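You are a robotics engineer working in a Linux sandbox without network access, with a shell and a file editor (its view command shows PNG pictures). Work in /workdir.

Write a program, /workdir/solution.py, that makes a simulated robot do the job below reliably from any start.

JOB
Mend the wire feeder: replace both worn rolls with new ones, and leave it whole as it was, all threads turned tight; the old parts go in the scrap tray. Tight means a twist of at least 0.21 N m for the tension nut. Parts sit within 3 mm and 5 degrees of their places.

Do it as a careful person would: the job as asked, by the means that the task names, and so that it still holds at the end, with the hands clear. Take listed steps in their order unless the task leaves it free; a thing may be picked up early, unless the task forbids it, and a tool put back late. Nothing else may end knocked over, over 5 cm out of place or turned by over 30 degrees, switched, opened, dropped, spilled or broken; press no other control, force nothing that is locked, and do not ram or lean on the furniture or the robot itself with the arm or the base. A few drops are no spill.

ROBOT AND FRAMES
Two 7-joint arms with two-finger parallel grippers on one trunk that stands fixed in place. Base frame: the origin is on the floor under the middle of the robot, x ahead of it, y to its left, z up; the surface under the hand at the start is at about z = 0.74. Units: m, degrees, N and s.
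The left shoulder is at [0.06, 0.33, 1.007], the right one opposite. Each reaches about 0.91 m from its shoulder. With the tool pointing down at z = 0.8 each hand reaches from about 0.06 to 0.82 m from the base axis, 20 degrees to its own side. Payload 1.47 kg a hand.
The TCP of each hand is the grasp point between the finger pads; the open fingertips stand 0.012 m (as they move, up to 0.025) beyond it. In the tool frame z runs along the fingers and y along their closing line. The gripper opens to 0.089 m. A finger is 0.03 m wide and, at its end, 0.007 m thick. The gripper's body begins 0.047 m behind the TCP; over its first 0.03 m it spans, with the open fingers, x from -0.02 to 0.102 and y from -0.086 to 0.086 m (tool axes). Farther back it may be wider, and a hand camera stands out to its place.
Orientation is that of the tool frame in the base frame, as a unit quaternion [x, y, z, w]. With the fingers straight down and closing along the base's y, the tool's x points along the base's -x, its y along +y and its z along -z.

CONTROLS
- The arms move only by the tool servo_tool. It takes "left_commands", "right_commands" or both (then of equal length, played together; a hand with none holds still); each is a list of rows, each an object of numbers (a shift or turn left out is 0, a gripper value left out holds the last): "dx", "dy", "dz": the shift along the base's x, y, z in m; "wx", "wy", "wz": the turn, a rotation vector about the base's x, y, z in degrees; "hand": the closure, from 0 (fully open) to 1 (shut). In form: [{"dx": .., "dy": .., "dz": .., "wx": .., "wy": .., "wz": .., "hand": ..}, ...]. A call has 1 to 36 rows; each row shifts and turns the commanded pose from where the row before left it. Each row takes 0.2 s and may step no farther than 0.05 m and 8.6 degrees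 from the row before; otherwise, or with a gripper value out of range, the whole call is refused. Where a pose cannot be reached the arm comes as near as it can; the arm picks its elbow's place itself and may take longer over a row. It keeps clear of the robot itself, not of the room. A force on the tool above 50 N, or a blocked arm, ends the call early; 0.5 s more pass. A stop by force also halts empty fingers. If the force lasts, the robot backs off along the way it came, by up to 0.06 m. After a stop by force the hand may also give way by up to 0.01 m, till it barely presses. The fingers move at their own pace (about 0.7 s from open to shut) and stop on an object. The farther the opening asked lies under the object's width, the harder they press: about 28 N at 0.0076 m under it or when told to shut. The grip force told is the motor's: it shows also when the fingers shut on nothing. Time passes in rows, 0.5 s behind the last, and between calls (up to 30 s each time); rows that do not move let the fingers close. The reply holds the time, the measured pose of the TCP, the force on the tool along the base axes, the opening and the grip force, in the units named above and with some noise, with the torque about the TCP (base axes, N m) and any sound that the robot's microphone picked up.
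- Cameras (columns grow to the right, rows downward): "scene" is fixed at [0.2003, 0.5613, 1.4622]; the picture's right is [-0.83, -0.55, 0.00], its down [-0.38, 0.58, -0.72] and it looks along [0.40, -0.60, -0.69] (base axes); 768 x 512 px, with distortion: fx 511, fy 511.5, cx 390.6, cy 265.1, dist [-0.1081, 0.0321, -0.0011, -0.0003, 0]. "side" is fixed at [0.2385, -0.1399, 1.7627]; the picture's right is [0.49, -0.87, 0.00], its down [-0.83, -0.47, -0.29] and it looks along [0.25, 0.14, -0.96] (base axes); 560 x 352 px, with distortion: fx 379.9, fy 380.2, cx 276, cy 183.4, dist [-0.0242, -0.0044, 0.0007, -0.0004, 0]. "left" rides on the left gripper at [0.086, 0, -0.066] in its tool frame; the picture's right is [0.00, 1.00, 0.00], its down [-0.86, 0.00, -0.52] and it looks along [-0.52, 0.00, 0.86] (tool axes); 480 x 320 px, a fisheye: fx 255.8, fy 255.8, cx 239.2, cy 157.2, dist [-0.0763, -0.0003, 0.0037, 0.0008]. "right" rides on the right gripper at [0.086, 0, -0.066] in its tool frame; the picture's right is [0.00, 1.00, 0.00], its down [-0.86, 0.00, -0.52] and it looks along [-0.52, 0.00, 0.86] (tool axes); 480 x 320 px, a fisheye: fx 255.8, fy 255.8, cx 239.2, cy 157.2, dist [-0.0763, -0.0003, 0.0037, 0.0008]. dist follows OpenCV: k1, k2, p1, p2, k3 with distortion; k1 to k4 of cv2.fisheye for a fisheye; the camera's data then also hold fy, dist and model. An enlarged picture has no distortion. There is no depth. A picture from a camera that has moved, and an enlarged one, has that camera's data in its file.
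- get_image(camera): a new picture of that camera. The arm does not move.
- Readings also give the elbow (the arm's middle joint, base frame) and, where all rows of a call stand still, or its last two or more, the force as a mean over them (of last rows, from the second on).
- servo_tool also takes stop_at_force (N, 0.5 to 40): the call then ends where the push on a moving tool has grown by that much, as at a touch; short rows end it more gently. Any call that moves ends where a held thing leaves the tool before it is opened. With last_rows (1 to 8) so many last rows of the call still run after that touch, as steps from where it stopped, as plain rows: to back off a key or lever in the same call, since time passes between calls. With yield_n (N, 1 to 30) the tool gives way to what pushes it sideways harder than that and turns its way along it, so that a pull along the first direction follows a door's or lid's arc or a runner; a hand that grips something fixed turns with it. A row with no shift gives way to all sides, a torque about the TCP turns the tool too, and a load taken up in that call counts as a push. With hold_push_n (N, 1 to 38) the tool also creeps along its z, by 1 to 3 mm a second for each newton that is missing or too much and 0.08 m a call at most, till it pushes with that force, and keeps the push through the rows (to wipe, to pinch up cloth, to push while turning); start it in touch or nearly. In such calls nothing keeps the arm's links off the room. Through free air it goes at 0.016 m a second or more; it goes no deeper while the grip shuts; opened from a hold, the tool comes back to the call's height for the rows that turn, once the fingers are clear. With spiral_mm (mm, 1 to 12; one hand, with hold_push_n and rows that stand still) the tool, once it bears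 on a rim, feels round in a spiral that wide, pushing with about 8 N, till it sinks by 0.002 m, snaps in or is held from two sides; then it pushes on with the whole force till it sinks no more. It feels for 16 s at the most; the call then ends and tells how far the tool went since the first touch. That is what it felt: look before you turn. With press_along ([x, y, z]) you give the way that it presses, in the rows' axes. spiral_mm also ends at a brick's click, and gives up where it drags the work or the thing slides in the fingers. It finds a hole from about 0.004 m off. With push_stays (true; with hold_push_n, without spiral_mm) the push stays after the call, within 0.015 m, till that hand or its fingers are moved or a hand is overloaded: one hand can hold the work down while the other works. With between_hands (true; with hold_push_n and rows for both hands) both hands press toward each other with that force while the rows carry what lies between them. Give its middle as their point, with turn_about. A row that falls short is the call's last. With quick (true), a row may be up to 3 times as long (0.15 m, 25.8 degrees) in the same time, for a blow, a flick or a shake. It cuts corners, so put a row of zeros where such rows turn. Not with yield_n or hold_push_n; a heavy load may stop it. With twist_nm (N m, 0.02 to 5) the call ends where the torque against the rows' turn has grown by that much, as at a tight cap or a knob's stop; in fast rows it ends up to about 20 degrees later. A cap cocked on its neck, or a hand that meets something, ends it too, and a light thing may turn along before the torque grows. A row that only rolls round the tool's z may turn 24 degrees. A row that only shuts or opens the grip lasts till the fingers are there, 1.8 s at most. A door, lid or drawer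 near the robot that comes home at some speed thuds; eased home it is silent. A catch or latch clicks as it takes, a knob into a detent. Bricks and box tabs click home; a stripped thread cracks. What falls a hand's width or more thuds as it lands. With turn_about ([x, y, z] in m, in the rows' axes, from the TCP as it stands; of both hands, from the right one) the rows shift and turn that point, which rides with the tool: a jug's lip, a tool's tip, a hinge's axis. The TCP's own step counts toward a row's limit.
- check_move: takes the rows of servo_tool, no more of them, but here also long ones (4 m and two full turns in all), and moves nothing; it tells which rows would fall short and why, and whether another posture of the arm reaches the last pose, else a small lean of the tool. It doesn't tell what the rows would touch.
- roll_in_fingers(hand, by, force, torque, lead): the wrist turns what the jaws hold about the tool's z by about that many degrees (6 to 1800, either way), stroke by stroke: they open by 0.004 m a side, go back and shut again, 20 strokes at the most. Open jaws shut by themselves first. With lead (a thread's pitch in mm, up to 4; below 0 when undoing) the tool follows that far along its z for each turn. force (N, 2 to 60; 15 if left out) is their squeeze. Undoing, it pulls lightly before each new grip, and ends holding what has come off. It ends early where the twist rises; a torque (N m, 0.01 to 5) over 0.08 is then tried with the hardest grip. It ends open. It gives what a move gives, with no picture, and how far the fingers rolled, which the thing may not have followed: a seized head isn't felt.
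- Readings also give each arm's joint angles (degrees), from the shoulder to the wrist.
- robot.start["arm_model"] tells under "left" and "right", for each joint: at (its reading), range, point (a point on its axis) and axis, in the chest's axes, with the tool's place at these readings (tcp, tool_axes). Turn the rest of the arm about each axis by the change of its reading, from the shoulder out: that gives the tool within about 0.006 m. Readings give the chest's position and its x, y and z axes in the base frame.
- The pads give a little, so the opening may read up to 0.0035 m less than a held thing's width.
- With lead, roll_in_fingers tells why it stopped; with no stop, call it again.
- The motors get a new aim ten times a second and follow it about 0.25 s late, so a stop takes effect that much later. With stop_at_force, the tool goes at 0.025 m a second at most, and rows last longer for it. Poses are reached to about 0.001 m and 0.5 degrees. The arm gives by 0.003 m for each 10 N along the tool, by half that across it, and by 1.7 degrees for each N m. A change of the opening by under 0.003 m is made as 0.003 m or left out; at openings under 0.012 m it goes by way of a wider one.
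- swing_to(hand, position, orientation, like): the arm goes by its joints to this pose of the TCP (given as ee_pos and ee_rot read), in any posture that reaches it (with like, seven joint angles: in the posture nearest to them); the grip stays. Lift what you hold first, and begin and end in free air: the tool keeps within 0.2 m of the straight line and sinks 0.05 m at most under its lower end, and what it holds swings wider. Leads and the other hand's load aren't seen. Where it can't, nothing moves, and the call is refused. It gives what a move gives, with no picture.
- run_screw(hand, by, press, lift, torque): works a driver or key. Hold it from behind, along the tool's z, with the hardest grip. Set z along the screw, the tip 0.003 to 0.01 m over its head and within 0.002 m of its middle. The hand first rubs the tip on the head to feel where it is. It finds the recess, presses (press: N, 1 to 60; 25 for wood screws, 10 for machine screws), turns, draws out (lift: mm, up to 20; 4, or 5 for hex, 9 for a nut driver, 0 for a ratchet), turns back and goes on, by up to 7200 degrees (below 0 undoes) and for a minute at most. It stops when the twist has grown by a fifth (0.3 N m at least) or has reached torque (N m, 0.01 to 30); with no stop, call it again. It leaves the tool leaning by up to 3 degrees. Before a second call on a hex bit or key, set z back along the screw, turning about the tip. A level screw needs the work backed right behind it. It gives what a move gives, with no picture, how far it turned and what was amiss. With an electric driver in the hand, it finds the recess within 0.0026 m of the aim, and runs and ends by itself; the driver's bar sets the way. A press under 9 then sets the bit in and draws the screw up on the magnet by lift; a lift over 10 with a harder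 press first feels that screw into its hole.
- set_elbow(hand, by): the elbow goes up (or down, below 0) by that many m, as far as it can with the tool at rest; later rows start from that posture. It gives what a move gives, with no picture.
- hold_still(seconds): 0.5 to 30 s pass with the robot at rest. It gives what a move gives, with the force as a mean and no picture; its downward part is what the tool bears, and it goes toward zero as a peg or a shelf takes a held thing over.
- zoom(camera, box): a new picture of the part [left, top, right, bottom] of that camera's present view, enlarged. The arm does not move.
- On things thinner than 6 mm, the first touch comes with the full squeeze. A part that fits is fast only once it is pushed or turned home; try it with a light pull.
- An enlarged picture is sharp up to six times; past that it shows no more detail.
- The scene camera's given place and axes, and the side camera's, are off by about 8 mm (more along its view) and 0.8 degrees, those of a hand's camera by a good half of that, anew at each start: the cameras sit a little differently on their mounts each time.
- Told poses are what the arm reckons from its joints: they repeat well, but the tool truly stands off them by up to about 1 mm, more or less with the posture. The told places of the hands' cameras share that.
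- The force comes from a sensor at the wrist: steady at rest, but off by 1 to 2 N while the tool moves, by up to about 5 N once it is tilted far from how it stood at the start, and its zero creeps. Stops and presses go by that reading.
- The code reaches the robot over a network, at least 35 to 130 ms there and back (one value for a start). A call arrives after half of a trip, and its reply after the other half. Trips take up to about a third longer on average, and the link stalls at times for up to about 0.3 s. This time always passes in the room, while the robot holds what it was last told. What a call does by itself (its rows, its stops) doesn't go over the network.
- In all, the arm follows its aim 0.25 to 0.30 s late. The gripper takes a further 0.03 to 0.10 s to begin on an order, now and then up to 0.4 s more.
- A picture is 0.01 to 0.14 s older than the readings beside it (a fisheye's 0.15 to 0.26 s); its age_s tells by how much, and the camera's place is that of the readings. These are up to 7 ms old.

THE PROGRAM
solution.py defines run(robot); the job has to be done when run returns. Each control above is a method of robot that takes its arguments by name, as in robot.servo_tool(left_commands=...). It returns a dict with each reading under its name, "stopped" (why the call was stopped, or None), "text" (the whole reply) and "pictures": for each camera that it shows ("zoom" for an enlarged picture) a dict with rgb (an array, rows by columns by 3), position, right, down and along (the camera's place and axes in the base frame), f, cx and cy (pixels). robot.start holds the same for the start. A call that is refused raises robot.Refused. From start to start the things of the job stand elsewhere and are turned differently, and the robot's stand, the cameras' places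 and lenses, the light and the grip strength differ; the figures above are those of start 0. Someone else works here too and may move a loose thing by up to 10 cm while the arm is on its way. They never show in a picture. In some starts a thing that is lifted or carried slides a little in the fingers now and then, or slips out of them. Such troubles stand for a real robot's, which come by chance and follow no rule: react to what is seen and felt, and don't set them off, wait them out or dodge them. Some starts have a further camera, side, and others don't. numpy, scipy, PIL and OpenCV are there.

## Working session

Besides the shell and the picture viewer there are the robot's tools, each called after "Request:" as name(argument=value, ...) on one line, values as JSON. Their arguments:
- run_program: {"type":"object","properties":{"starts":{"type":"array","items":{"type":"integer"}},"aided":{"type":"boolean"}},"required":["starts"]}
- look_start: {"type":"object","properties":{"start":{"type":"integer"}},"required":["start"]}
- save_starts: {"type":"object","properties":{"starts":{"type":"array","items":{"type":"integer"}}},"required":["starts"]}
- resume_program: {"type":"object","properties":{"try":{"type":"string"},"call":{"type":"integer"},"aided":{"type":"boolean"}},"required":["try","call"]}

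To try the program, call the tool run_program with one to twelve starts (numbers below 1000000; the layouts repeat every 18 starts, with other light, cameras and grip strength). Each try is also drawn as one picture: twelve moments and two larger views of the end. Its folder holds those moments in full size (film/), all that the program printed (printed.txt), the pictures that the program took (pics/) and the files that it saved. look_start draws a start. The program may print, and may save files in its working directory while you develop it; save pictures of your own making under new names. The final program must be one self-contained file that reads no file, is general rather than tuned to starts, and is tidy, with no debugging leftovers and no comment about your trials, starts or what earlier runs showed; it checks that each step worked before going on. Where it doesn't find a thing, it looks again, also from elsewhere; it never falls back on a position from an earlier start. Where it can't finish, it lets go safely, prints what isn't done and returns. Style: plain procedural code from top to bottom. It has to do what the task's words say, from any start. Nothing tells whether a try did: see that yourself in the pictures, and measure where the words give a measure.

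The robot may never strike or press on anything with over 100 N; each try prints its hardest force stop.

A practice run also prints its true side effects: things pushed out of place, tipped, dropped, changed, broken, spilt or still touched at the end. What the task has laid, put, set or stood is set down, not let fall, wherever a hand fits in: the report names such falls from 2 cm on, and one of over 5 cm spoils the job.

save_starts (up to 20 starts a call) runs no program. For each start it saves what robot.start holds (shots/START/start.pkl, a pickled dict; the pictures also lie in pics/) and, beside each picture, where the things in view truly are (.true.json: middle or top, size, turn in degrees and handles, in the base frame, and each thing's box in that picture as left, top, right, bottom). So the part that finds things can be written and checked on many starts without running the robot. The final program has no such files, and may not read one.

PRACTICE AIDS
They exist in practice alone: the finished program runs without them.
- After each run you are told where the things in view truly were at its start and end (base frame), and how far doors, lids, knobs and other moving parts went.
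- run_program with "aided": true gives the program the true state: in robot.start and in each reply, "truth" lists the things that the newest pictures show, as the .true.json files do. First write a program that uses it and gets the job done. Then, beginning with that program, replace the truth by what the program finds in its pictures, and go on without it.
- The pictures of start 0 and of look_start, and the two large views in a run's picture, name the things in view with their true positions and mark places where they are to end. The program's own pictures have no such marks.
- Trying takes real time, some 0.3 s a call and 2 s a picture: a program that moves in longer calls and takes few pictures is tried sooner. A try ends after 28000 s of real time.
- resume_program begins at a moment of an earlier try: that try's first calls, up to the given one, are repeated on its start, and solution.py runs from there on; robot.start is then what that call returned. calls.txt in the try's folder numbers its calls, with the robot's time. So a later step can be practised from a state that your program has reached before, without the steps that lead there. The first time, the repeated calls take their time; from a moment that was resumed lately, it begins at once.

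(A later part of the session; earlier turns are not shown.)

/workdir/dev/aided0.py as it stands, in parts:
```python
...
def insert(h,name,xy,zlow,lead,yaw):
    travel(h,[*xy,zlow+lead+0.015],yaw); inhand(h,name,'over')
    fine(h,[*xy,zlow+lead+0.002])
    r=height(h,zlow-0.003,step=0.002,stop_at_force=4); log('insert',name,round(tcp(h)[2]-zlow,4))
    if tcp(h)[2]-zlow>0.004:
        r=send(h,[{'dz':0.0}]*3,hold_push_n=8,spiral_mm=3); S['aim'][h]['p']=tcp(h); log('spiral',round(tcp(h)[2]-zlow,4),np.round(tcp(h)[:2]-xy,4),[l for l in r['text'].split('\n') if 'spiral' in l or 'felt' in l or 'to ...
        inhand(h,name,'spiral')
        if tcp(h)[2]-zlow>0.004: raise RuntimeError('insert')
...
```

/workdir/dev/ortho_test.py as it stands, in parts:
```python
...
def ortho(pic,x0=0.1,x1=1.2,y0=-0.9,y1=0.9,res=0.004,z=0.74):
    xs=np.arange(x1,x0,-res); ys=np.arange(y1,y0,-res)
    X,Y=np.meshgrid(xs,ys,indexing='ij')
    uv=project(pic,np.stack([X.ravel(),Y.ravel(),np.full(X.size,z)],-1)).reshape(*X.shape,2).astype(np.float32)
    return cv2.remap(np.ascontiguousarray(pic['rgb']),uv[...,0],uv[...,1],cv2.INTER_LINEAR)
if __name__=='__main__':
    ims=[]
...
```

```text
start 17: the program ran to its end; ended at 617 s after 442 calls; force stops 0; side effects: none; picture: runs/019_start17/film.png
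truly, at the start (base frame, m): new roll middle [0.622, 0.149, 0.747], turned 36.0 degrees; new roll middle [0.44, 0.097, 0.747], turned 131.0 degrees; pressure bridge middle [0.581, -0.05, 0.821], turned -90.0 degrees; roll cap middle [0.565, -0.01, 0.817], turned -90.0 degrees; roll cap middle [0.565, -0.09, 0.817], turned -90.0 degrees; tension nut middle [0.557, 0.042, 0.844], turned -90.0 degrees; tension nut middle [0.557, -0.142, 0.844], turned -90.0 degrees; worn roll middle [0.565, -0.01, 0.801], turned -90.0 degrees; worn roll middle [0.565, -0.09, 0.801], turned -90.0 degrees; scrap top [0.536, -0.307, 0.744], turned -118.0 degrees; scrap tray middle [0.536, -0.307, 0.757], turned -118.0 degrees
truly, at the end (base frame, m): new roll middle [0.565, -0.01, 0.801], turned -150.0 degrees; new roll middle [0.44, 0.096, 0.747], turned 131.0 degrees; pressure bridge middle [0.362, -0.08, 0.775], turned -90.0 degrees; roll cap middle [0.461, -0.14, 0.748], turned -90.0 degrees; roll cap middle [0.341, 0.09, 0.748], turned 162.0 degrees; tension nut middle [0.531, 0.13, 0.749], turned -16.0 degrees; tension nut middle [0.392, -0.26, 0.749], turned 15.0 degrees; worn roll middle [0.55, -0.281, 0.751], turned -118.0 degrees; worn roll middle [0.522, -0.334, 0.751], turned -115.0 degrees; scrap top [0.536, -0.307, 0.744], turned -118.0 degrees; leaflet middle [0.794, 0.081, 0.873], turned -81.0 degrees
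held gripped roll cap [ 0.1 -0.  20.7] tilt 0 yaw -90.0 gap 0.0179 at [0.565, -0.09, 0.817]
449 cap off ['heard: pop']
450    held off roll cap [ 0.1  0.3 20.9] tilt 0 yaw -90.0 gap 0.0179 at [0.565, -0.09, 0.842]
457    held carried roll cap [-0.2  0.  19.5] tilt 1 yaw -108.0 gap 0.0176 at [0.341, 0.09, 0.78]
460 put roll cap [0.3411 0.0903 0.7688] True
475    held gripped worn roll [ 0.1  0.  20.9] tilt 0 yaw 0.0 gap 0.04 at [0.565, -0.01, 0.801]
479    held off worn roll [-0.   0.1 21.4] tilt 0 yaw 0.0 gap 0.04 at [0.565, -0.01, 0.83]
491    held carried worn roll [-0.8  0.1 21.4] tilt 0 yaw 0.0 gap 0.04 at [0.55, -0.281, 0.781]
494 put worn roll [ 0.5506 -0.2807  0.7718] True
509    held gripped worn roll [-0.2 -0.2 20.7] tilt 0 yaw 0.0 gap 0.04 at [0.565, -0.09, 0.801]
513    held off worn roll [ 0.   0.1 20.3] tilt 0 yaw 0.0 gap 0.04 at [0.565, -0.09, 0.831]
524    held carried worn roll [ 0.2 -0.4 22.1] tilt 0 yaw 3.0 gap 0.04 at [0.522, -0.333, 0.78]
527 put worn roll [ 0.5224 -0.3335  0.773 ] True
558    held gripped new roll [-0.2 -0.2 20.4] tilt 0 yaw 120.0 gap 0.04 at [0.622, 0.149, 0.747]
560    held lifted new roll [-0.2  0.1 20.3] tilt 0 yaw 120.0 gap 0.04 at [0.622, 0.149, 0.767]
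571    held over new roll [ 0.4 -0.1 19.9] tilt 0 yaw 120.0 gap 0.04 at [0.565, -0.01, 0.83]
580 insert new roll 0.0001
583 {'name': 'new roll', 'centre': [0.565, -0.01, 0.801], 'size': [0.039, 0.04, 0.014], 'yaw': -150.0, 'tilt': 0, 'foot_top_z': [0.794, 0.808]}
607    held gripped new roll [-0.1 -0.1 20.6] tilt 0 yaw -120.0 gap 0.04 at [0.44, 0.097, 0.747]
STOP 608 stopped in row 3 (right hand): the held thing left the tool; the commanded pose is now the measured one [] [0.4401 0.0966 0.7872] 0.0
     [('new roll', [0.565, -0.01, 0.801], 0, -150.0), ('new roll', [0.44, 0.096, 0.747], 0, 131.0), ('pressure bridge', [0.362, -0.08, 0.775], 0, -90.0), ('roll cap', [0.461, -0.14, 0.748], 0, -90.0), ('roll cap', [0.341, 0.09, 0.748], 0, 162.0), ('tension nut', [0.531, 0.13, 0.749], 0, -16.0), ('tension nut', [0.392, -0.26, 0.749], 0, 15.0), ('worn roll', [0.55, -0.281, 0.751], 0, -118.0), ('worn roll', [0.522, -0.334, 0.751], 0, -115.0), ('scrap', None, None, -118.0), ('leaflet', [0.794, 0.081, 0.873], 0, -81.0), ('scrap tray', [0.536, -0.307, 0.757], 0, -118.0)]
611    held lifted new roll [-0.6  0.1 40.1] tilt 0 yaw -119.9 gap 0.0 at [0.44, 0.096, 0.747]
616 LOST new roll [('new roll', [0.565, -0.01, 0.801], 0), ('new roll', [0.44, 0.096, 0.747], 0)]
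616 FAILED lost

start 20: the program ran to its end; ended at 703 s after 523 calls; force stops 0; side effects: none; picture: runs/019_start20/film.png
truly, at the start (base frame, m): new roll middle [0.635, 0.097, 0.747], turned 113.0 degrees; new roll middle [0.369, -0.045, 0.747], turned -113.0 degrees; pressure bridge middle [0.531, -0.05, 0.821], turned -90.0 degrees; roll cap middle [0.515, -0.01, 0.817], turned -90.0 degrees; roll cap middle [0.515, -0.09, 0.817], turned -90.0 degrees; tension nut middle [0.507, 0.042, 0.844], turned -90.0 degrees; tension nut middle [0.507, -0.142, 0.844], turned -90.0 degrees; worn roll middle [0.515, -0.01, 0.801], turned -90.0 degrees; worn roll middle [0.515, -0.09, 0.801], turned -90.0 degrees; scrap top [0.544, -0.349, 0.744], turned -80.0 degrees; scrap tray middle [0.544, -0.349, 0.757], turned -80.0 degrees
truly, at the end (base frame, m): new roll middle [0.516, -0.01, 0.801], turned -90.0 degrees; new roll middle [0.515, -0.09, 0.801], turned 150.0 degrees; pressure bridge middle [0.274, -0.033, 0.783], turned -115.0 degrees; roll cap middle [0.515, -0.01, 0.817], turned -90.0 degrees; roll cap middle [0.256, -0.134, 0.748], turned -11.0 degrees; tension nut middle [0.512, 0.131, 0.749], turned -17.0 degrees; tension nut middle [0.4, -0.23, 0.749], turned 20.0 degrees; worn roll middle [0.539, -0.319, 0.751], turned -80.0 degrees; worn roll middle [0.549, -0.379, 0.751], turned -80.0 degrees; scrap top [0.544, -0.349, 0.744], turned -80.0 degrees; scrap tray middle [0.544, -0.349, 0.757], turned -80.0 degrees
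held gripped worn roll [-0.2 -0.6 19.8] tilt 0 yaw 0.0 gap 0.04 at [0.514, -0.09, 0.801]
516    held off worn roll [ 0.5 -0.8 19.3] tilt 0 yaw 0.0 gap 0.04 at [0.514, -0.09, 0.831]
527    held carried worn roll [ 0.8 -0.4 19.5] tilt 0 yaw -0.0 gap 0.04 at [0.549, -0.378, 0.782]
530 put worn roll [ 0.5499 -0.3788  0.7709] True
555    held gripped new roll [ 0.2  0.1 20.4] tilt 0 yaw -180.0 gap 0.04 at [0.635, 0.097, 0.747]
557    held lifted new roll [ 0.  -0.1 20.5] tilt 0 yaw -180.0 gap 0.04 at [0.635, 0.097, 0.767]
568    held over new roll [-0.1  0.1 20.9] tilt 0 yaw -180.0 gap 0.04 at [0.515, -0.01, 0.83]
572 insert new roll 0.0
575 {'name': 'new roll', 'centre': [0.516, -0.01, 0.801], 'size': [0.039, 0.04, 0.014], 'yaw': -90.0, 'tilt': 0, 'foot_top_z': [0.794, 0.808]}
599    held gripped new roll [ 0.1  0.1 20.7] tilt 0 yaw -120.0 gap 0.04 at [0.369, -0.045, 0.747]
601    held lifted new roll [ 0.6  0.2 21.3] tilt 0 yaw -120.0 gap 0.04 at [0.368, -0.045, 0.766]
609    held over new roll [-0.5 -0.1 20.7] tilt 0 yaw -120.0 gap 0.04 at [0.515, -0.091, 0.83]
613 insert new roll -0.0
616 {'name': 'new roll', 'centre': [0.515, -0.09, 0.801], 'size': [0.039, 0.04, 0.014], 'yaw': 150.0, 'tilt': 0, 'foot_top_z': [0.794, 0.808]}
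636    held gripped roll cap [ 0.5 -0.5 20.9] tilt 0 yaw -90.0 gap 0.0181 at [0.412, 0.05, 0.749]
638    held lifted roll cap [ 1.1 -0.3 21.5] tilt 0 yaw -90.0 gap 0.0181 at [0.411, 0.05, 0.768]
644    held over roll cap [ 0.6 -0.6 21.7] tilt 0 yaw -90.0 gap 0.0181 at [0.514, -0.011, 0.841]
652 insert roll cap 0.0005
657 snap ['heard: snap'] [-1.9 -1.9 10.7] 0.8083
661 {'name': 'roll cap', 'centre': [0.515, -0.01, 0.817], 'size': [0.026, 0.026, 0.017], 'yaw': -90.0, 'tilt': 0, 'foot_top_z': [0.808, 0.825]}
674 MOVED (look) roll cap [ 0.32 -0.22] {'name': 'roll cap', 'centre': [0.279, -0.145, 0.748], 'size': [0.026, 0.026, 0.017], 'yaw': -7.0, 'tilt': 0, 'foot_top_z': [0.74, 0.757]}
678 MOVED (hover) roll cap [ 0.321 -0.22 ] {'name': 'roll cap', 'centre': [0.279, -0.145, 0.748], 'size': [0.026, 0.026, 0.017], 'yaw': -7.0, 'tilt': 0, 'foot_top_z': [0.74, 0.757]}
699 MOVED (around) roll cap [ 0.279 -0.145] {'name': 'roll cap', 'centre': [0.256, -0.134, 0.748], 'size': [0.026, 0.026, 0.017], 'yaw': -11.0, 'tilt': 0, 'foot_top_z': [0.74, 0.757]}
703 MOVED (hover) roll cap [ 0.279 -0.145] {'name': 'roll cap', 'centre': [0.256, -0.134, 0.748], 'size': [0.026, 0.026, 0.017], 'yaw': -11.0, 'tilt': 0, 'foot_top_z': [0.74, 0.757]}
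703 FAILED pick

start 22: the program ran to its end; ended at 1035 s after 760 calls; force stops 0; side effects: none; picture: runs/019_start22/film.png
truly, at the start (base frame, m): new roll middle [0.649, 0.323, 0.747], turned -13.0 degrees; new roll middle [0.533, 0.384, 0.747], turned 6.0 degrees; pressure bridge middle [0.531, 0.05, 0.821], turned -90.0 degrees; roll cap middle [0.515, 0.09, 0.817], turned -90.0 degrees; roll cap middle [0.515, 0.01, 0.817], turned -90.0 degrees; tension nut middle [0.507, 0.142, 0.844], turned -90.0 degrees; tension nut middle [0.507, -0.042, 0.844], turned -90.0 degrees; worn roll middle [0.515, 0.09, 0.801], turned -90.0 degrees; worn roll middle [0.515, 0.01, 0.801], turned -90.0 degrees; scrap top [0.595, -0.201, 0.744], turned -82.0 degrees; scrap tray middle [0.595, -0.201, 0.757], turned -82.0 degrees
truly, at the end (base frame, m): new roll middle [0.515, 0.01, 0.801], turned 150.0 degrees; new roll middle [0.516, 0.09, 0.801], turned -150.0 degrees; pressure bridge middle [0.531, 0.05, 0.821], turned -90.0 degrees; roll cap middle [0.515, 0.01, 0.817], turned -90.0 degrees; tension nut middle [0.507, 0.142, 0.844], turned -110.0 degrees; tension nut middle [0.507, -0.042, 0.844], turned -117.0 degrees; worn roll middle [0.592, -0.172, 0.751], turned -82.0 degrees; worn roll middle [0.6, -0.231, 0.751], turned -82.0 degrees; scrap top [0.595, -0.201, 0.744], turned -82.0 degrees; scrap tray middle [0.595, -0.201, 0.757], turned -82.0 degrees
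99 at [0.649, 0.324, 0.767]
610    held over new roll [-0.5  0.  20.1] tilt 0 yaw 60.0 gap 0.0399 at [0.515, 0.01, 0.83]
614 insert new roll 0.0001
617 {'name': 'new roll', 'centre': [0.515, 0.01, 0.801], 'size': [0.039, 0.04, 0.014], 'yaw': 150.0, 'tilt': 0, 'foot_top_z': [0.794, 0.808]}
633    held gripped roll cap [-0.3  0.  20.7] tilt 0 yaw -90.0 gap 0.0182 at [0.412, 0.14, 0.749]
635    held lifted roll cap [-0.1  0.5 21.5] tilt 0 yaw -90.0 gap 0.0182 at [0.412, 0.14, 0.768]
641    held over roll cap [-0.1  0.2 20.7] tilt 0 yaw -90.0 gap 0.0182 at [0.515, 0.09, 0.842]
649 insert roll cap 0.0007
654 snap ['heard: snap'] [-4.3  2.7 11.8] 0.8083
658 {'name': 'roll cap', 'centre': [0.515, 0.09, 0.817], 'size': [0.026, 0.026, 0.017], 'yaw': -90.0, 'tilt': 0, 'foot_top_z': [0.808, 0.825]}
678    held gripped roll cap [-0.5  0.5 20.5] tilt 0 yaw -90.0 gap 0.0182 at [0.411, -0.038, 0.749]
680    held lifted roll cap [-1.2  0.6 20.4] tilt 0 yaw -90.0 gap 0.0182 at [0.412, -0.038, 0.769]
686    held over roll cap [-1.2 -0.2 20.3] tilt 0 yaw -90.0 gap 0.0182 at [0.516, 0.01, 0.842]
690 insert roll cap 0.0087
696 spiral -0.0008 [-0.0006 -0.0003] ['the left tool went since the first touch: [-0.0003, 0.0001, -0.001]']
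697    held spiral roll cap [-0.7  0.3 20.7] tilt 0 yaw -89.8 gap 0.0182 at [0.515, 0.01, 0.817]
705 snap [] [-9.2  4.4 16.1] 0.8082
708 {'name': 'roll cap', 'centre': [0.515, 0.01, 0.817], 'size': [0.026, 0.026, 0.017], 'yaw': -90.0, 'tilt': 0, 'foot_top_z': [0.808, 0.825]}
734    held over pressure bridge [ 9.1  0.6 42.4] tilt 0 yaw -90.0 gap 0.0439 at [0.531, 0.051, 0.899]
737 bridge in 0.8444
741 bridge down 0.7859 [-0.4 -1.3  2.2]
764    held gripped tension nut [-0.3 -0.  18.6] tilt 0 yaw 75.0 gap 0.0267 at [0.51, 0.23, 0.749]
766    held lifted tension nut [-0.7 -0.2 18.1] tilt 0 yaw 75.0 gap 0.0267 at [0.51, 0.229, 0.769]
773    held over tension nut [-0.4 -0.5 18.3] tilt 0 yaw 75.0 gap 0.0267 at [0.506, 0.142, 0.878]
781 insert tension nut -0.0001
879 tight 12 [0.17, 0.18, 0.21, 0.11, 0.26, 0.22, 0.33, 0.28, 0.37, 0.38] 27.9
910    held gripped tension nut [ 0.1 -0.  19.2] tilt 1 yaw -71.0 gap 0.0271 at [0.451, -0.129, 0.749]
913    held lifted tension nut [ 0.3 -0.6 19. ] tilt 1 yaw -71.0 gap 0.0271 at [0.452, -0.129, 0.769]
924    held over tension nut [-0.1  0.5 19. ] tilt 1 yaw -72.0 gap 0.0271 at [0.507, -0.042, 0.878]
928 insert tension nut -0.0002
1027 tight 12 [0.16, 0.18, 0.18, 0.26, 0.22, 0.24, 0.25, 0.29, 0.36, 0.4] 28.1
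1035 DONE
```

```bash
cd /workdir
for d in runs/019_*; do echo $d; grep held $d/printed.txt | python3 -c "
import sys,re
prev=None
for l in sys.stdin:
    m=re.search(r'held (\w+) (.*?) \[(.*?)\] tilt (\d+) yaw (\S+) gap (\S+)',l)
    if not m: continue
    v=[float(x) for x in m.group(3).split()]+[float(m.group(4)),float(m.group(5)),float(m.group(6))]
    if prev and m.group(1) not in('gripped',) and prev[0]==m.group(2) and not(m.group(1)=='off' and prev[2]!='gripped'):
        d=[a-b for a,b in zip(v,prev[1])]
        if max(abs(d[0]),abs(d[1]),abs(d[2]))>1.45 or d[3]>1 or abs((d[4]+180)%360-180)>2: print('   ',l.split()[0],m.group(1),m.group(2),[round(x,4) for x in d])
    prev=(m.group(2),v,m.group(1))
"; grep -h -E "MOVED \(look|MOVED b|MOVED t|spiral -?0|bridge down 0.82" $d/printed.txt | cut -c1-130; done; sed -n '/bridge off/,$p' runs/019_start9/printed.txt | head -3; tail -14 runs/019_start9/calls.txt
```

```text
runs/019_start10
runs/019_start11
    582 over new roll [-0.2, 0.1, 0.5, 0.0, -3.0, 0.0]
    721 over roll cap [-0.3, -0.2, -1.5, 0.0, 12.0, -0.0003]
602 spiral -0.0005 [0.     0.0018] ['the left tool went since the first touch: [0.0, 0.0009, -0.0011]']
617 MOVED (look) new roll [0.433 0.252] {'name': 'new roll', 'centre': [0.512, 0.282, 0.747], 'size': [0.039, 0.04, 0.014], 'yaw':
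776 bridge down 0.8277 [-0.5  0.  -3.4]
777 bridge down 0.8259 [-0.4  1.1 -1.4]
778 bridge down 0.8255 [ 1.   1.8 -2.7]
780 bridge down 0.8258 [ 0.9  2.1 -0.6]
833 spiral 0.0252 [ 0.0009 -0.0042] ['the left tool went since the first touch: [-0.0002, -0.0036, 0.0]']
runs/019_start12
    524 carried worn roll [-0.3, 0.0, 1.3, 0.0, 356.0, 0.0]
    601 carried worn roll [-0.4, 0.1, 1.4, 1.0, 6.0, -0.0004]
    697 carried new roll [-1.3, 0.8, 30.1, 0.0, -1.0, -0.04]
runs/019_start13
745 spiral 0.0005 [-0.0003  0.0001] ['the right tool went since the first touch: [-0.0001, -0.0001, -0.0076]']
803 bridge down 0.8261 [ 0.6 -0.4 -4.6]
runs/019_start14
    464 carried roll cap [2.0, -0.3, -0.5, 0.0, 0.0, 0.0]
    584 over new roll [-2.5, -1.5, -0.4, 0.0, 0.0, 0.0]
    646 over new roll [-1.8, -0.3, -0.4, 0.0, 1.0, 0.0]
    833 over tension nut [-0.2, -1.5, -0.5, 0.0, 0.0, 0.0]
608 spiral -0.0008 [-0.0015 -0.0022] ['the left tool went since the first touch: [-0.0009, -0.0009, -0.0007]']
658 spiral 0.0 [-0.0007 -0.0014] ['the left tool went since the first touch: [-0.0014, -0.0016, -0.0135]']
748 spiral 0.0006 [-0.0015 -0.0008] ['the left tool went since the first touch: [-0.0023, -0.0005, -0.0093]']
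runs/019_start15
    901 over tension nut [0.0, -1.6, -0.5, 0.0, -1.0, -0.0004]
runs/019_start16
721 bridge down 0.8263 [-0.9  0.1 -4.8]
runs/019_start17
    365 carried tension nut [0.1, 0.1, -0.3, 0.0, -4.0, -0.0005]
    457 carried roll cap [-0.3, -0.3, -1.4, 1.0, -18.0, -0.0003]
    524 carried worn roll [0.2, -0.5, 1.8, 0.0, 3.0, 0.0]
    611 lifted new roll [-0.5, 0.2, 19.5, 0.0, 0.1, -0.04]
runs/019_start20
674 MOVED (look) roll cap [ 0.32 -0.22] {'name': 'roll cap', 'centre': [0.279, -0.145, 0.748], 'size': [0.026, 0.026, 0.017], 'yaw
runs/019_start22
696 spiral -0.0008 [-0.0006 -0.0003] ['the left tool went since the first touch: [-0.0003, 0.0001, -0.001]']
runs/019_start8
597 MOVED (look) roll cap [ 0.412 -0.01 ] {'name': 'roll cap', 'centre': [0.454, 0.047, 0.748], 'size': [0.026, 0.026, 0.017], 'ya
runs/019_start9
396 bridge off False
399    held off pressure bridge [20.1  0.3 93. ] tilt 0 yaw -90.0 gap 0.0 at [0.581, 0.05, 0.821]
403 LOST pressure bridge [('pressure bridge', [0.581, 0.05, 0.821], 0)]
243 392.3 s servo_tool
244 393.4 s hold_still
245 393.4 s get_image
246 396.4 s servo_tool
247 397.5 s hold_still
248 397.5 s get_image
249 398.6 s hold_still
250 398.6 s zoom
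251 399.7 s hold_still
252 399.7 s get_image
253 400.9 s servo_tool
254 401.7 s swing_to
255 402.8 s hold_still
256 402.8 s get_image
```

```bash
cd /workdir && cat > dev/show.py <<'E'
import pickle,sys,cv2,numpy as np,glob
def load(f): return pickle.load(open(f,'rb'))
def sheet(files,out,cols=4,w=400,labels=None):
    ims=[]
    for i,f in enumerate(files):
        im=np.ascontiguousarray(load(f)['rgb'] if isinstance(f,str) else f)
        s=w/max(im.shape[:2]); im=cv2.resize(im,None,fx=s,fy=s,interpolation=cv2.INTER_AREA)
        t=labels[i] if labels else (f.split('/')[-2][4:]+' '+f.split('/')[-1][:-4] if isinstance(f,str) else '')
        cv2.putText(im,t,(3,14),0,0.45,(0,255,255),1); ims.append(im)
    H=max(i.shape[0] for i in ims); W=max(i.shape[1] for i in ims)
    rows=-(-len(ims)//cols); o=np.zeros((rows*H,cols*W,3),np.uint8)
    for k,im in enumerate(ims): o[k//cols*H:k//cols*H+im.shape[0],k%cols*W:k%cols*W+im.shape[1]]=im
    cv2.imwrite(out,o[...,::-1])
if __name__=='__main__': sheet(sys.argv[4:],sys.argv[1],int(sys.argv[2]),int(sys.argv[3]))
E
ls runs/019_start11 | tr '\n' ' '; python3 dev/show.py pics/a.png 3 560 runs/019_start11/d*_bridge_*.pkl runs/019_start11/d*sleeve.pkl
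```

```text
calls.txt d001_survey.pkl d002_survey.pkl d003_calib.pkl d004_calib.pkl d005_calib.pkl d006_calib.pkl d007_calib.pkl d008_calib.pkl d009_front.pkl d010_survey.pkl d011_survey.pkl d012_calib.pkl d013_calib.pkl d014_calib.pkl d015_calib.pkl d016_calib.pkl d017_calib.pkl d018_front.pkl d019_off_held.pkl d020_carried_held.pkl d021_put.pkl d022_off_held.pkl d023_carried_held.pkl d024_put.pkl d025_bridge_look.pkl d026_bridge_look.pkl d027_bridge_gripped.pkl d028_bridge_held.pkl d029_off_held.pkl d030_bridge_held.pkl d031_carried_held.pkl d032_bridge_look.pkl d033_cap_on.pkl d034_gripped_held.pkl d035_off_held.pkl d036_carried_held.pkl d037_put.pkl d038_cap_on.pkl d039_gripped_held.pkl d040_off_held.pkl d041_carried_held.pkl d042_put.pkl d043_worn_on.pkl d044_gripped_held.pkl d045_off_held.pkl d046_tray.pkl d047_carried_held.pkl d048_put.pkl d049_worn_on.pkl d050_gripped_held.pkl d051_off_held.pkl d052_tray.pkl d053_carried_held.pkl d054_put.pkl d055_hover.pkl d056_look.pkl d057_around.pkl d058_gripped_held.pkl d059_lifted_held.pkl d060_over_held.pkl d061_spiral_held.pkl d062_new_on.pkl d063_hover.pkl d064_look.pkl d065_hover.pkl d066_hover.pkl d067_look.pkl d068_around.pkl d069_gripped_held.pkl d070_lifted_held.pkl d071_over_held.pkl d072_new_on.pkl d073_hover.pkl d074_look.pkl d075_around.pkl d076_gripped_held.pkl d077_lifted_held.pkl d078_over_held.pkl d079_cap_back.pkl d080_hover.pkl d081_look.pkl d082_around.pkl d083_gripped_held.pkl d084_lifted_held.pkl d085_over_held.pkl d086_cap_back.pkl d087_bridge_look.pkl d088_bridge_look.pkl d089_bridge_gripped.pkl d090_bridge_held.pkl d091_sleeve.pkl d092_sleeve.pkl d093_over_held.pkl d094_hover.pkl d095_look.pkl d096_around.pkl d097_gripped_held.pkl d098_lifted_held.pkl d099_over_held.pkl d100_spiral_held.pkl film film.png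 pics printed.txt solution.py 
```

View /workdir/pics/a.png

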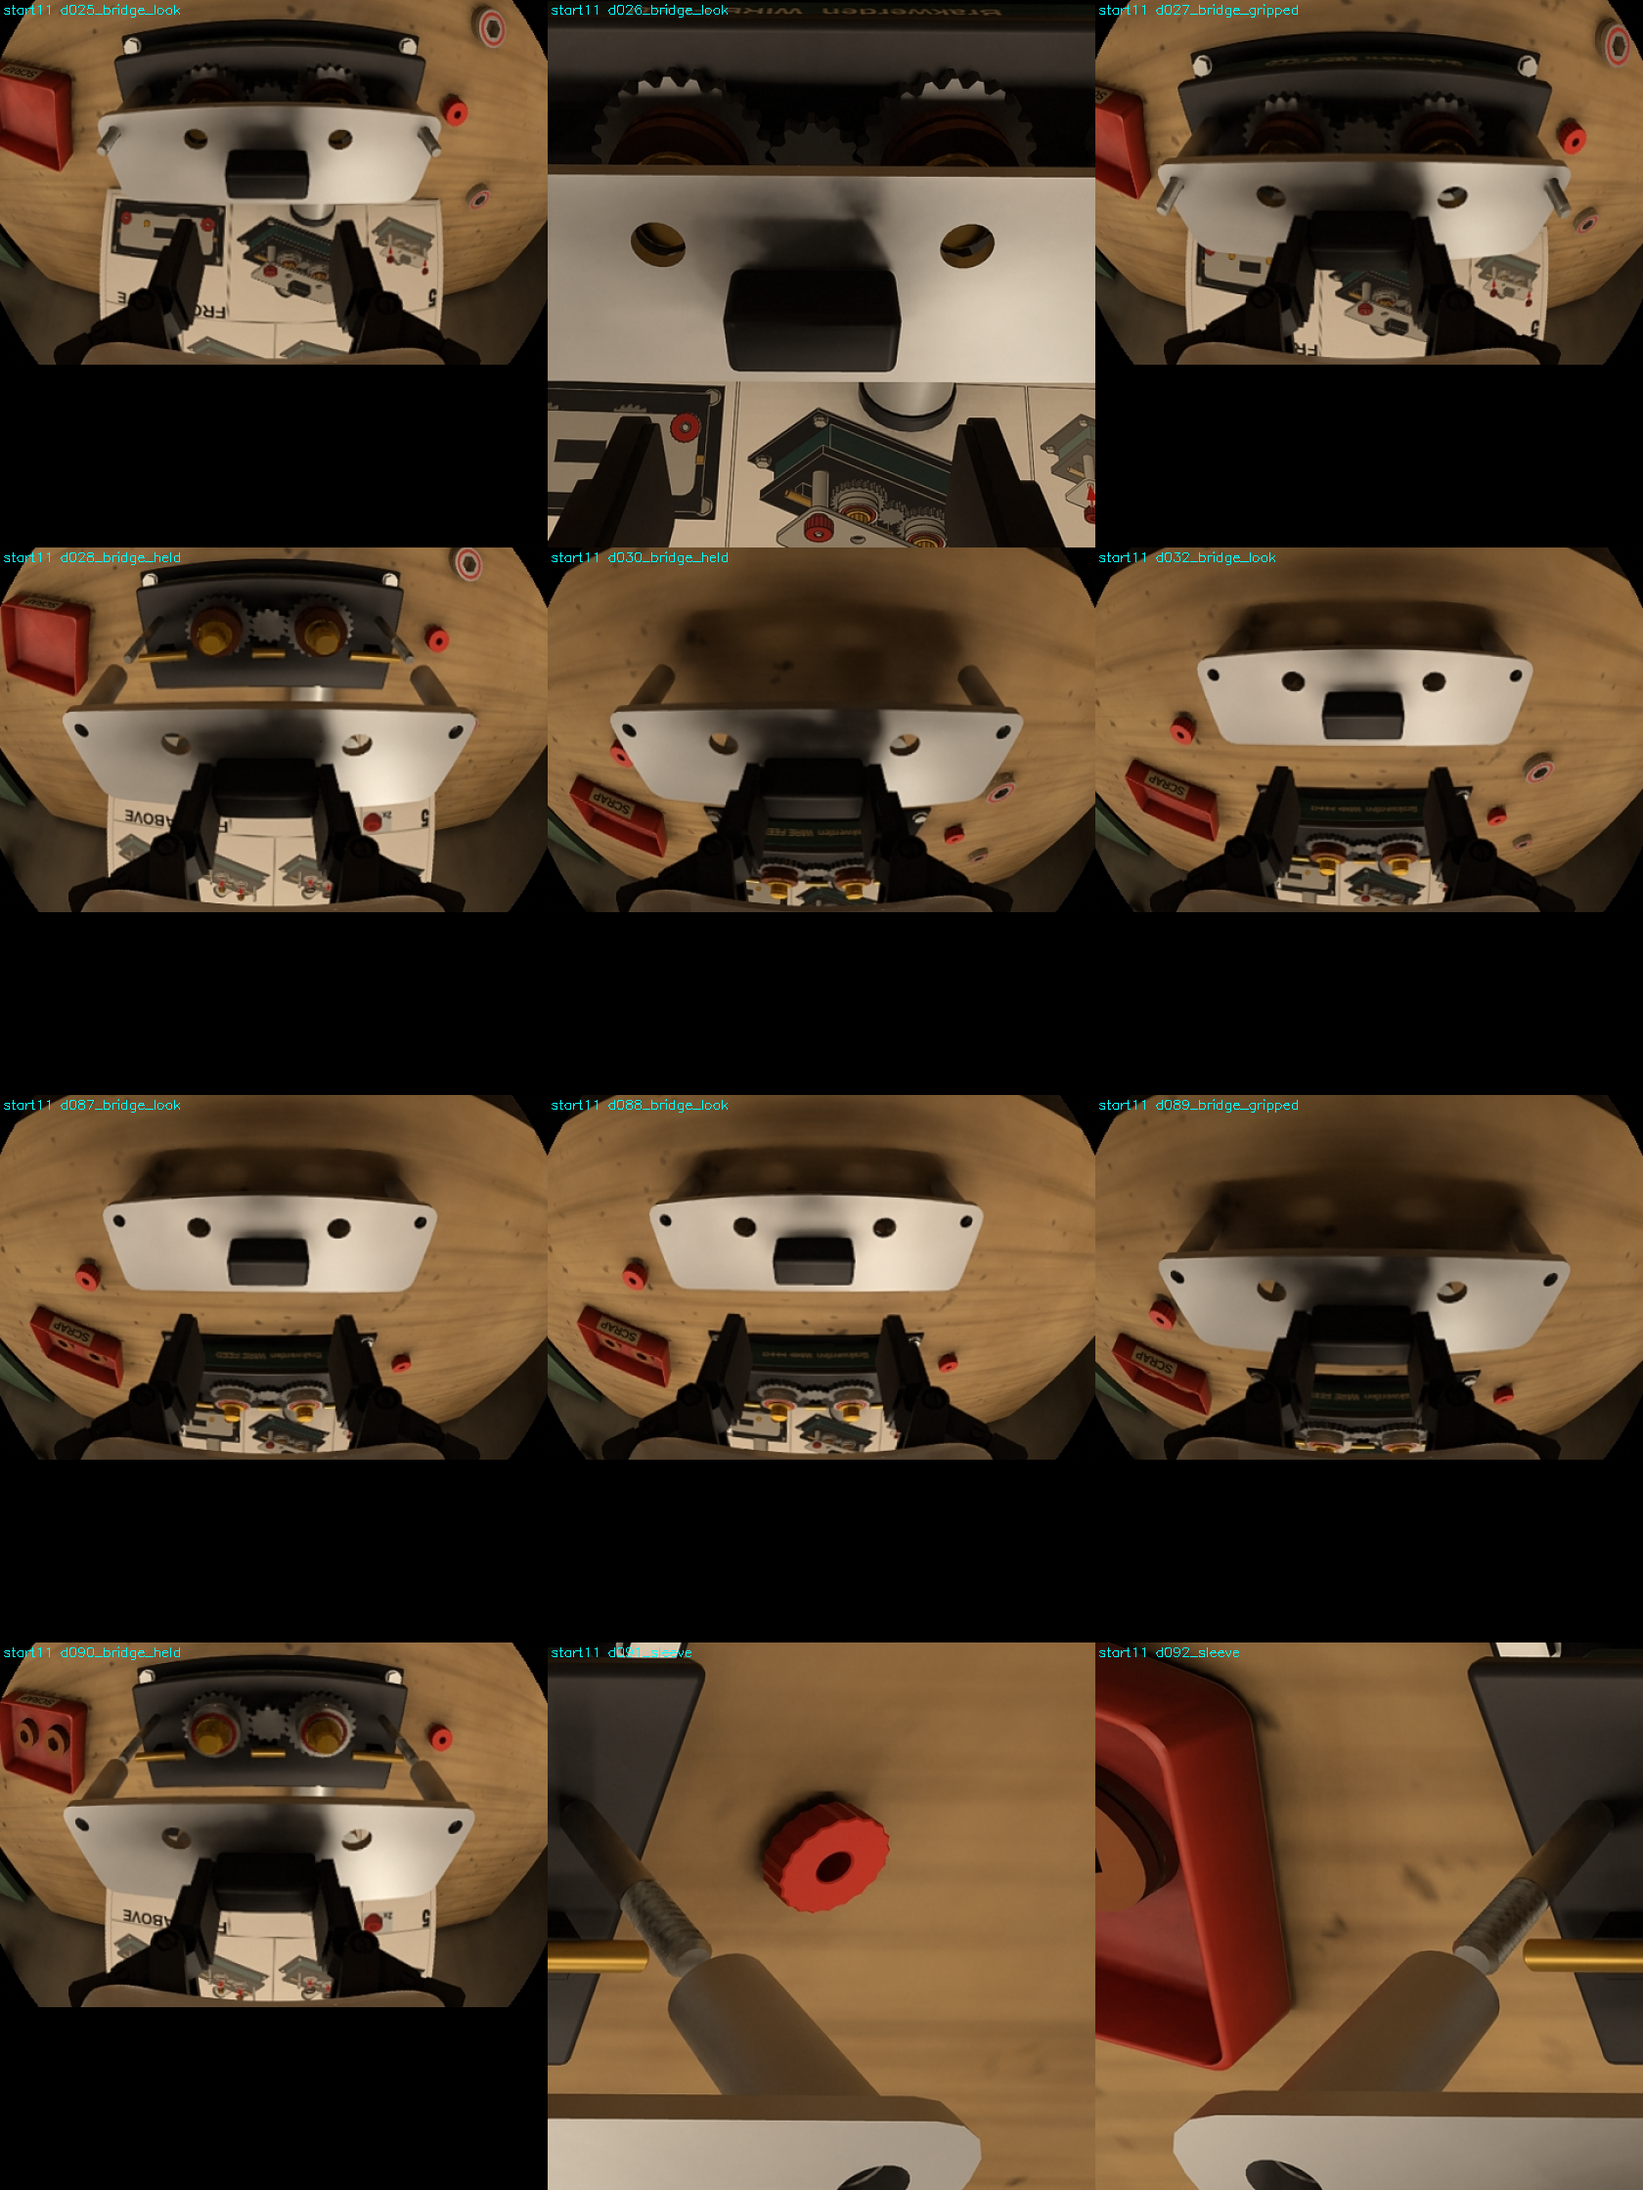

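```bash
cd /workdir && cat > dev/data.py <<'E'
import pickle,glob,numpy as np
from scipy.spatial.transform import Rotation as Rot
RUNS=sorted(glob.glob('/workdir/runs/017_*')+glob.glob('/workdir/runs/018_*')+glob.glob('/workdir/runs/019_*'),key=lambda d:int(d.split('start')[-1]))
def load(f):
    p=pickle.load(open(f,'rb'))
    for k in('position','right','down','along'): p[k]=np.array(p[k],float)
    p['file']=f; return p
def pics(run,tag): return [load(f) for f in sorted(glob.glob(f'{run}/d???_{tag}.pkl'))]
def nearest(p,names=None,to=None):
    to=p['tcp'] if to is None else to
    ts=[t for t in p['truth'] or [] if 'centre' in t and (names is None or t['name'] in names)]
    return min(ts,key=lambda t:np.linalg.norm(np.array(t['centre'][:2])-to[:2])) if ts else None
E
cat > dev/t1.py <<'E'
import sys; sys.path.insert(0,'/workdir/dev')
from data import *; from show import sheet
tag=sys.argv[1]; ims=[];lab=[]
for name in ('tension nut','roll cap','worn roll','new roll'):
    k=0
    for r in RUNS[int(sys.argv[2])::2]+RUNS:
        ps=[p for p in pics(r,tag) if nearest(p) and nearest(p)['name']==name]
        if ps and k<7: p=ps[k%len(ps)]; ims.append(p['rgb']); lab.append(r.split('start')[-1]+p['hand'][0]); k+=1
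    while k<7: ims.append(np.zeros((480,480,3),np.uint8)); lab.append(''); k+=1
sheet(ims,'/workdir/pics/a.png',7,240,lab)
E
python3 dev/t1.py look 0; cp pics/a.png pics/b.png; python3 dev/t1.py lifted_held 1
```

```text
(no output)
```

View /workdir/pics/b.png

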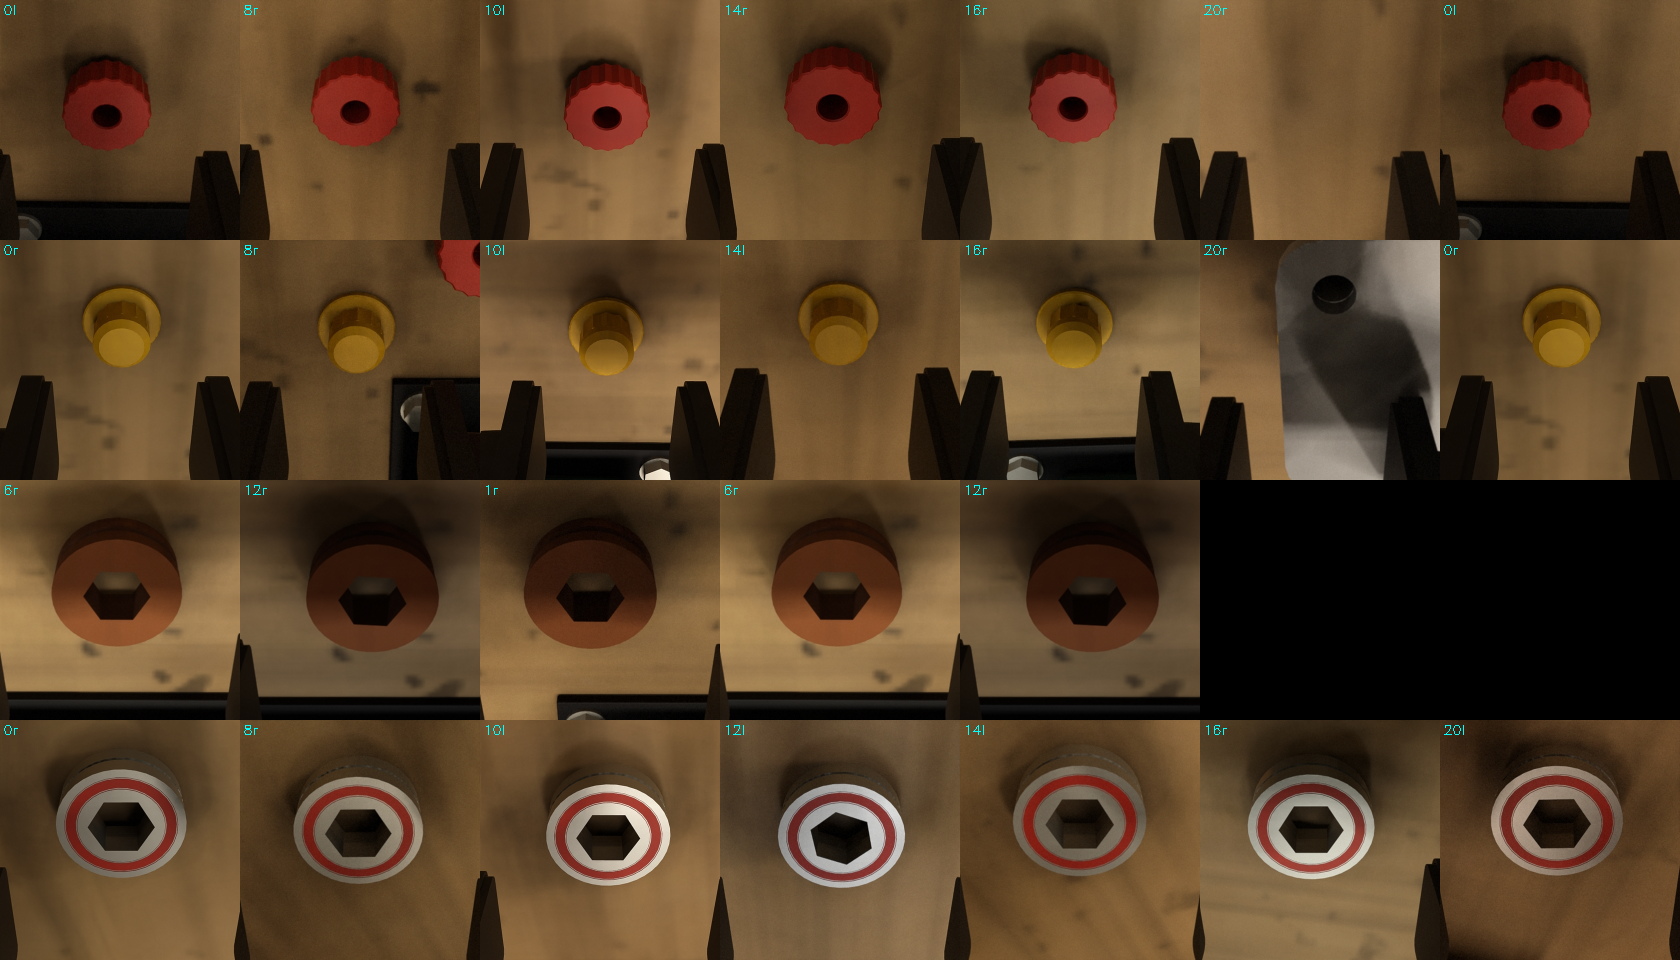

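View /workdir/pics/a.png

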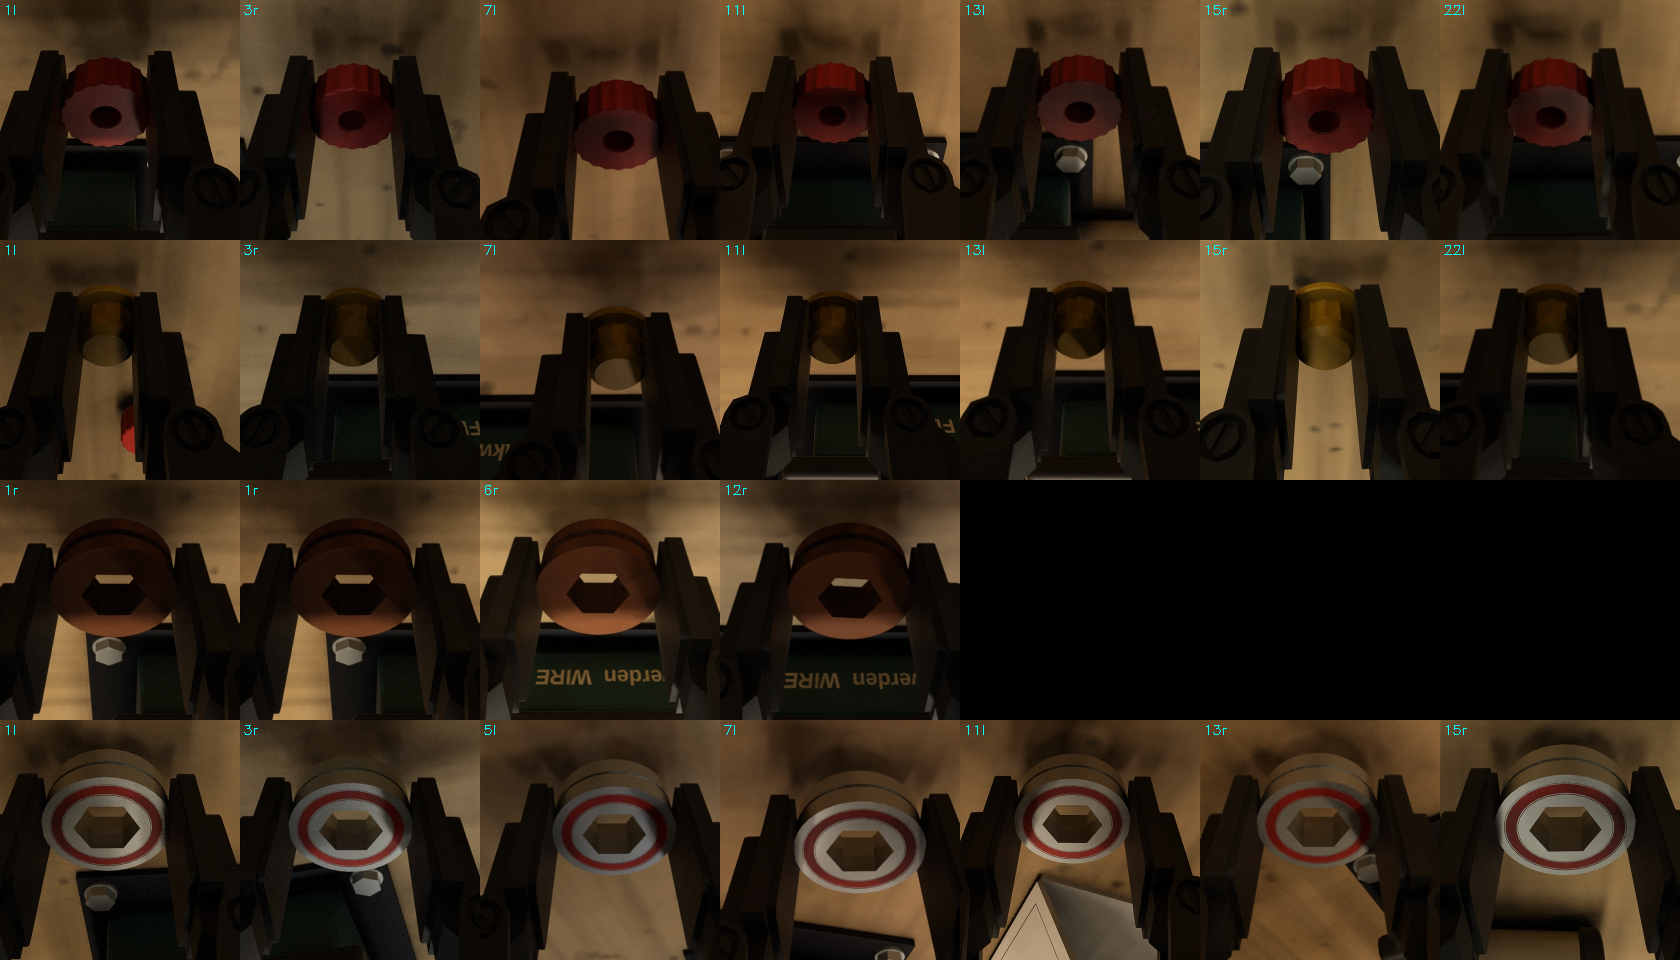

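```bash
cd /workdir && cat > dev/t2.py <<'E'
import sys; sys.path.insert(0,'/workdir/dev')
from data import *; from show import sheet
ims=[];lab=[]
for tag in sys.argv[1:]:
    k=0
    for r in RUNS[1::2]+RUNS:
        ps=pics(r,tag)
        if ps and k<7: p=ps[(k*5)%len(ps)]; ims.append(p['rgb']); lab.append(r.split('start')[-1]+p['hand'][0]+' '+tag); k+=1
sheet(ims,'/workdir/pics/a.png',7,240,lab)
E
python3 dev/t2.py calib cap_on worn_on new_on cap_back; python3 - <<'E'
import sys; sys.path.insert(0,'/workdir/dev')
from data import *; from show import sheet; from ortho_test import ortho
ims=[]
for r in RUNS[2::3]:
    for p in pics(r,'survey'): ims.append(ortho(p,0.2,1.0,-0.55,0.55,0.0025))
sheet(ims[:16],'/workdir/pics/b.png',4,420)
E
```

```text
(no output)
```

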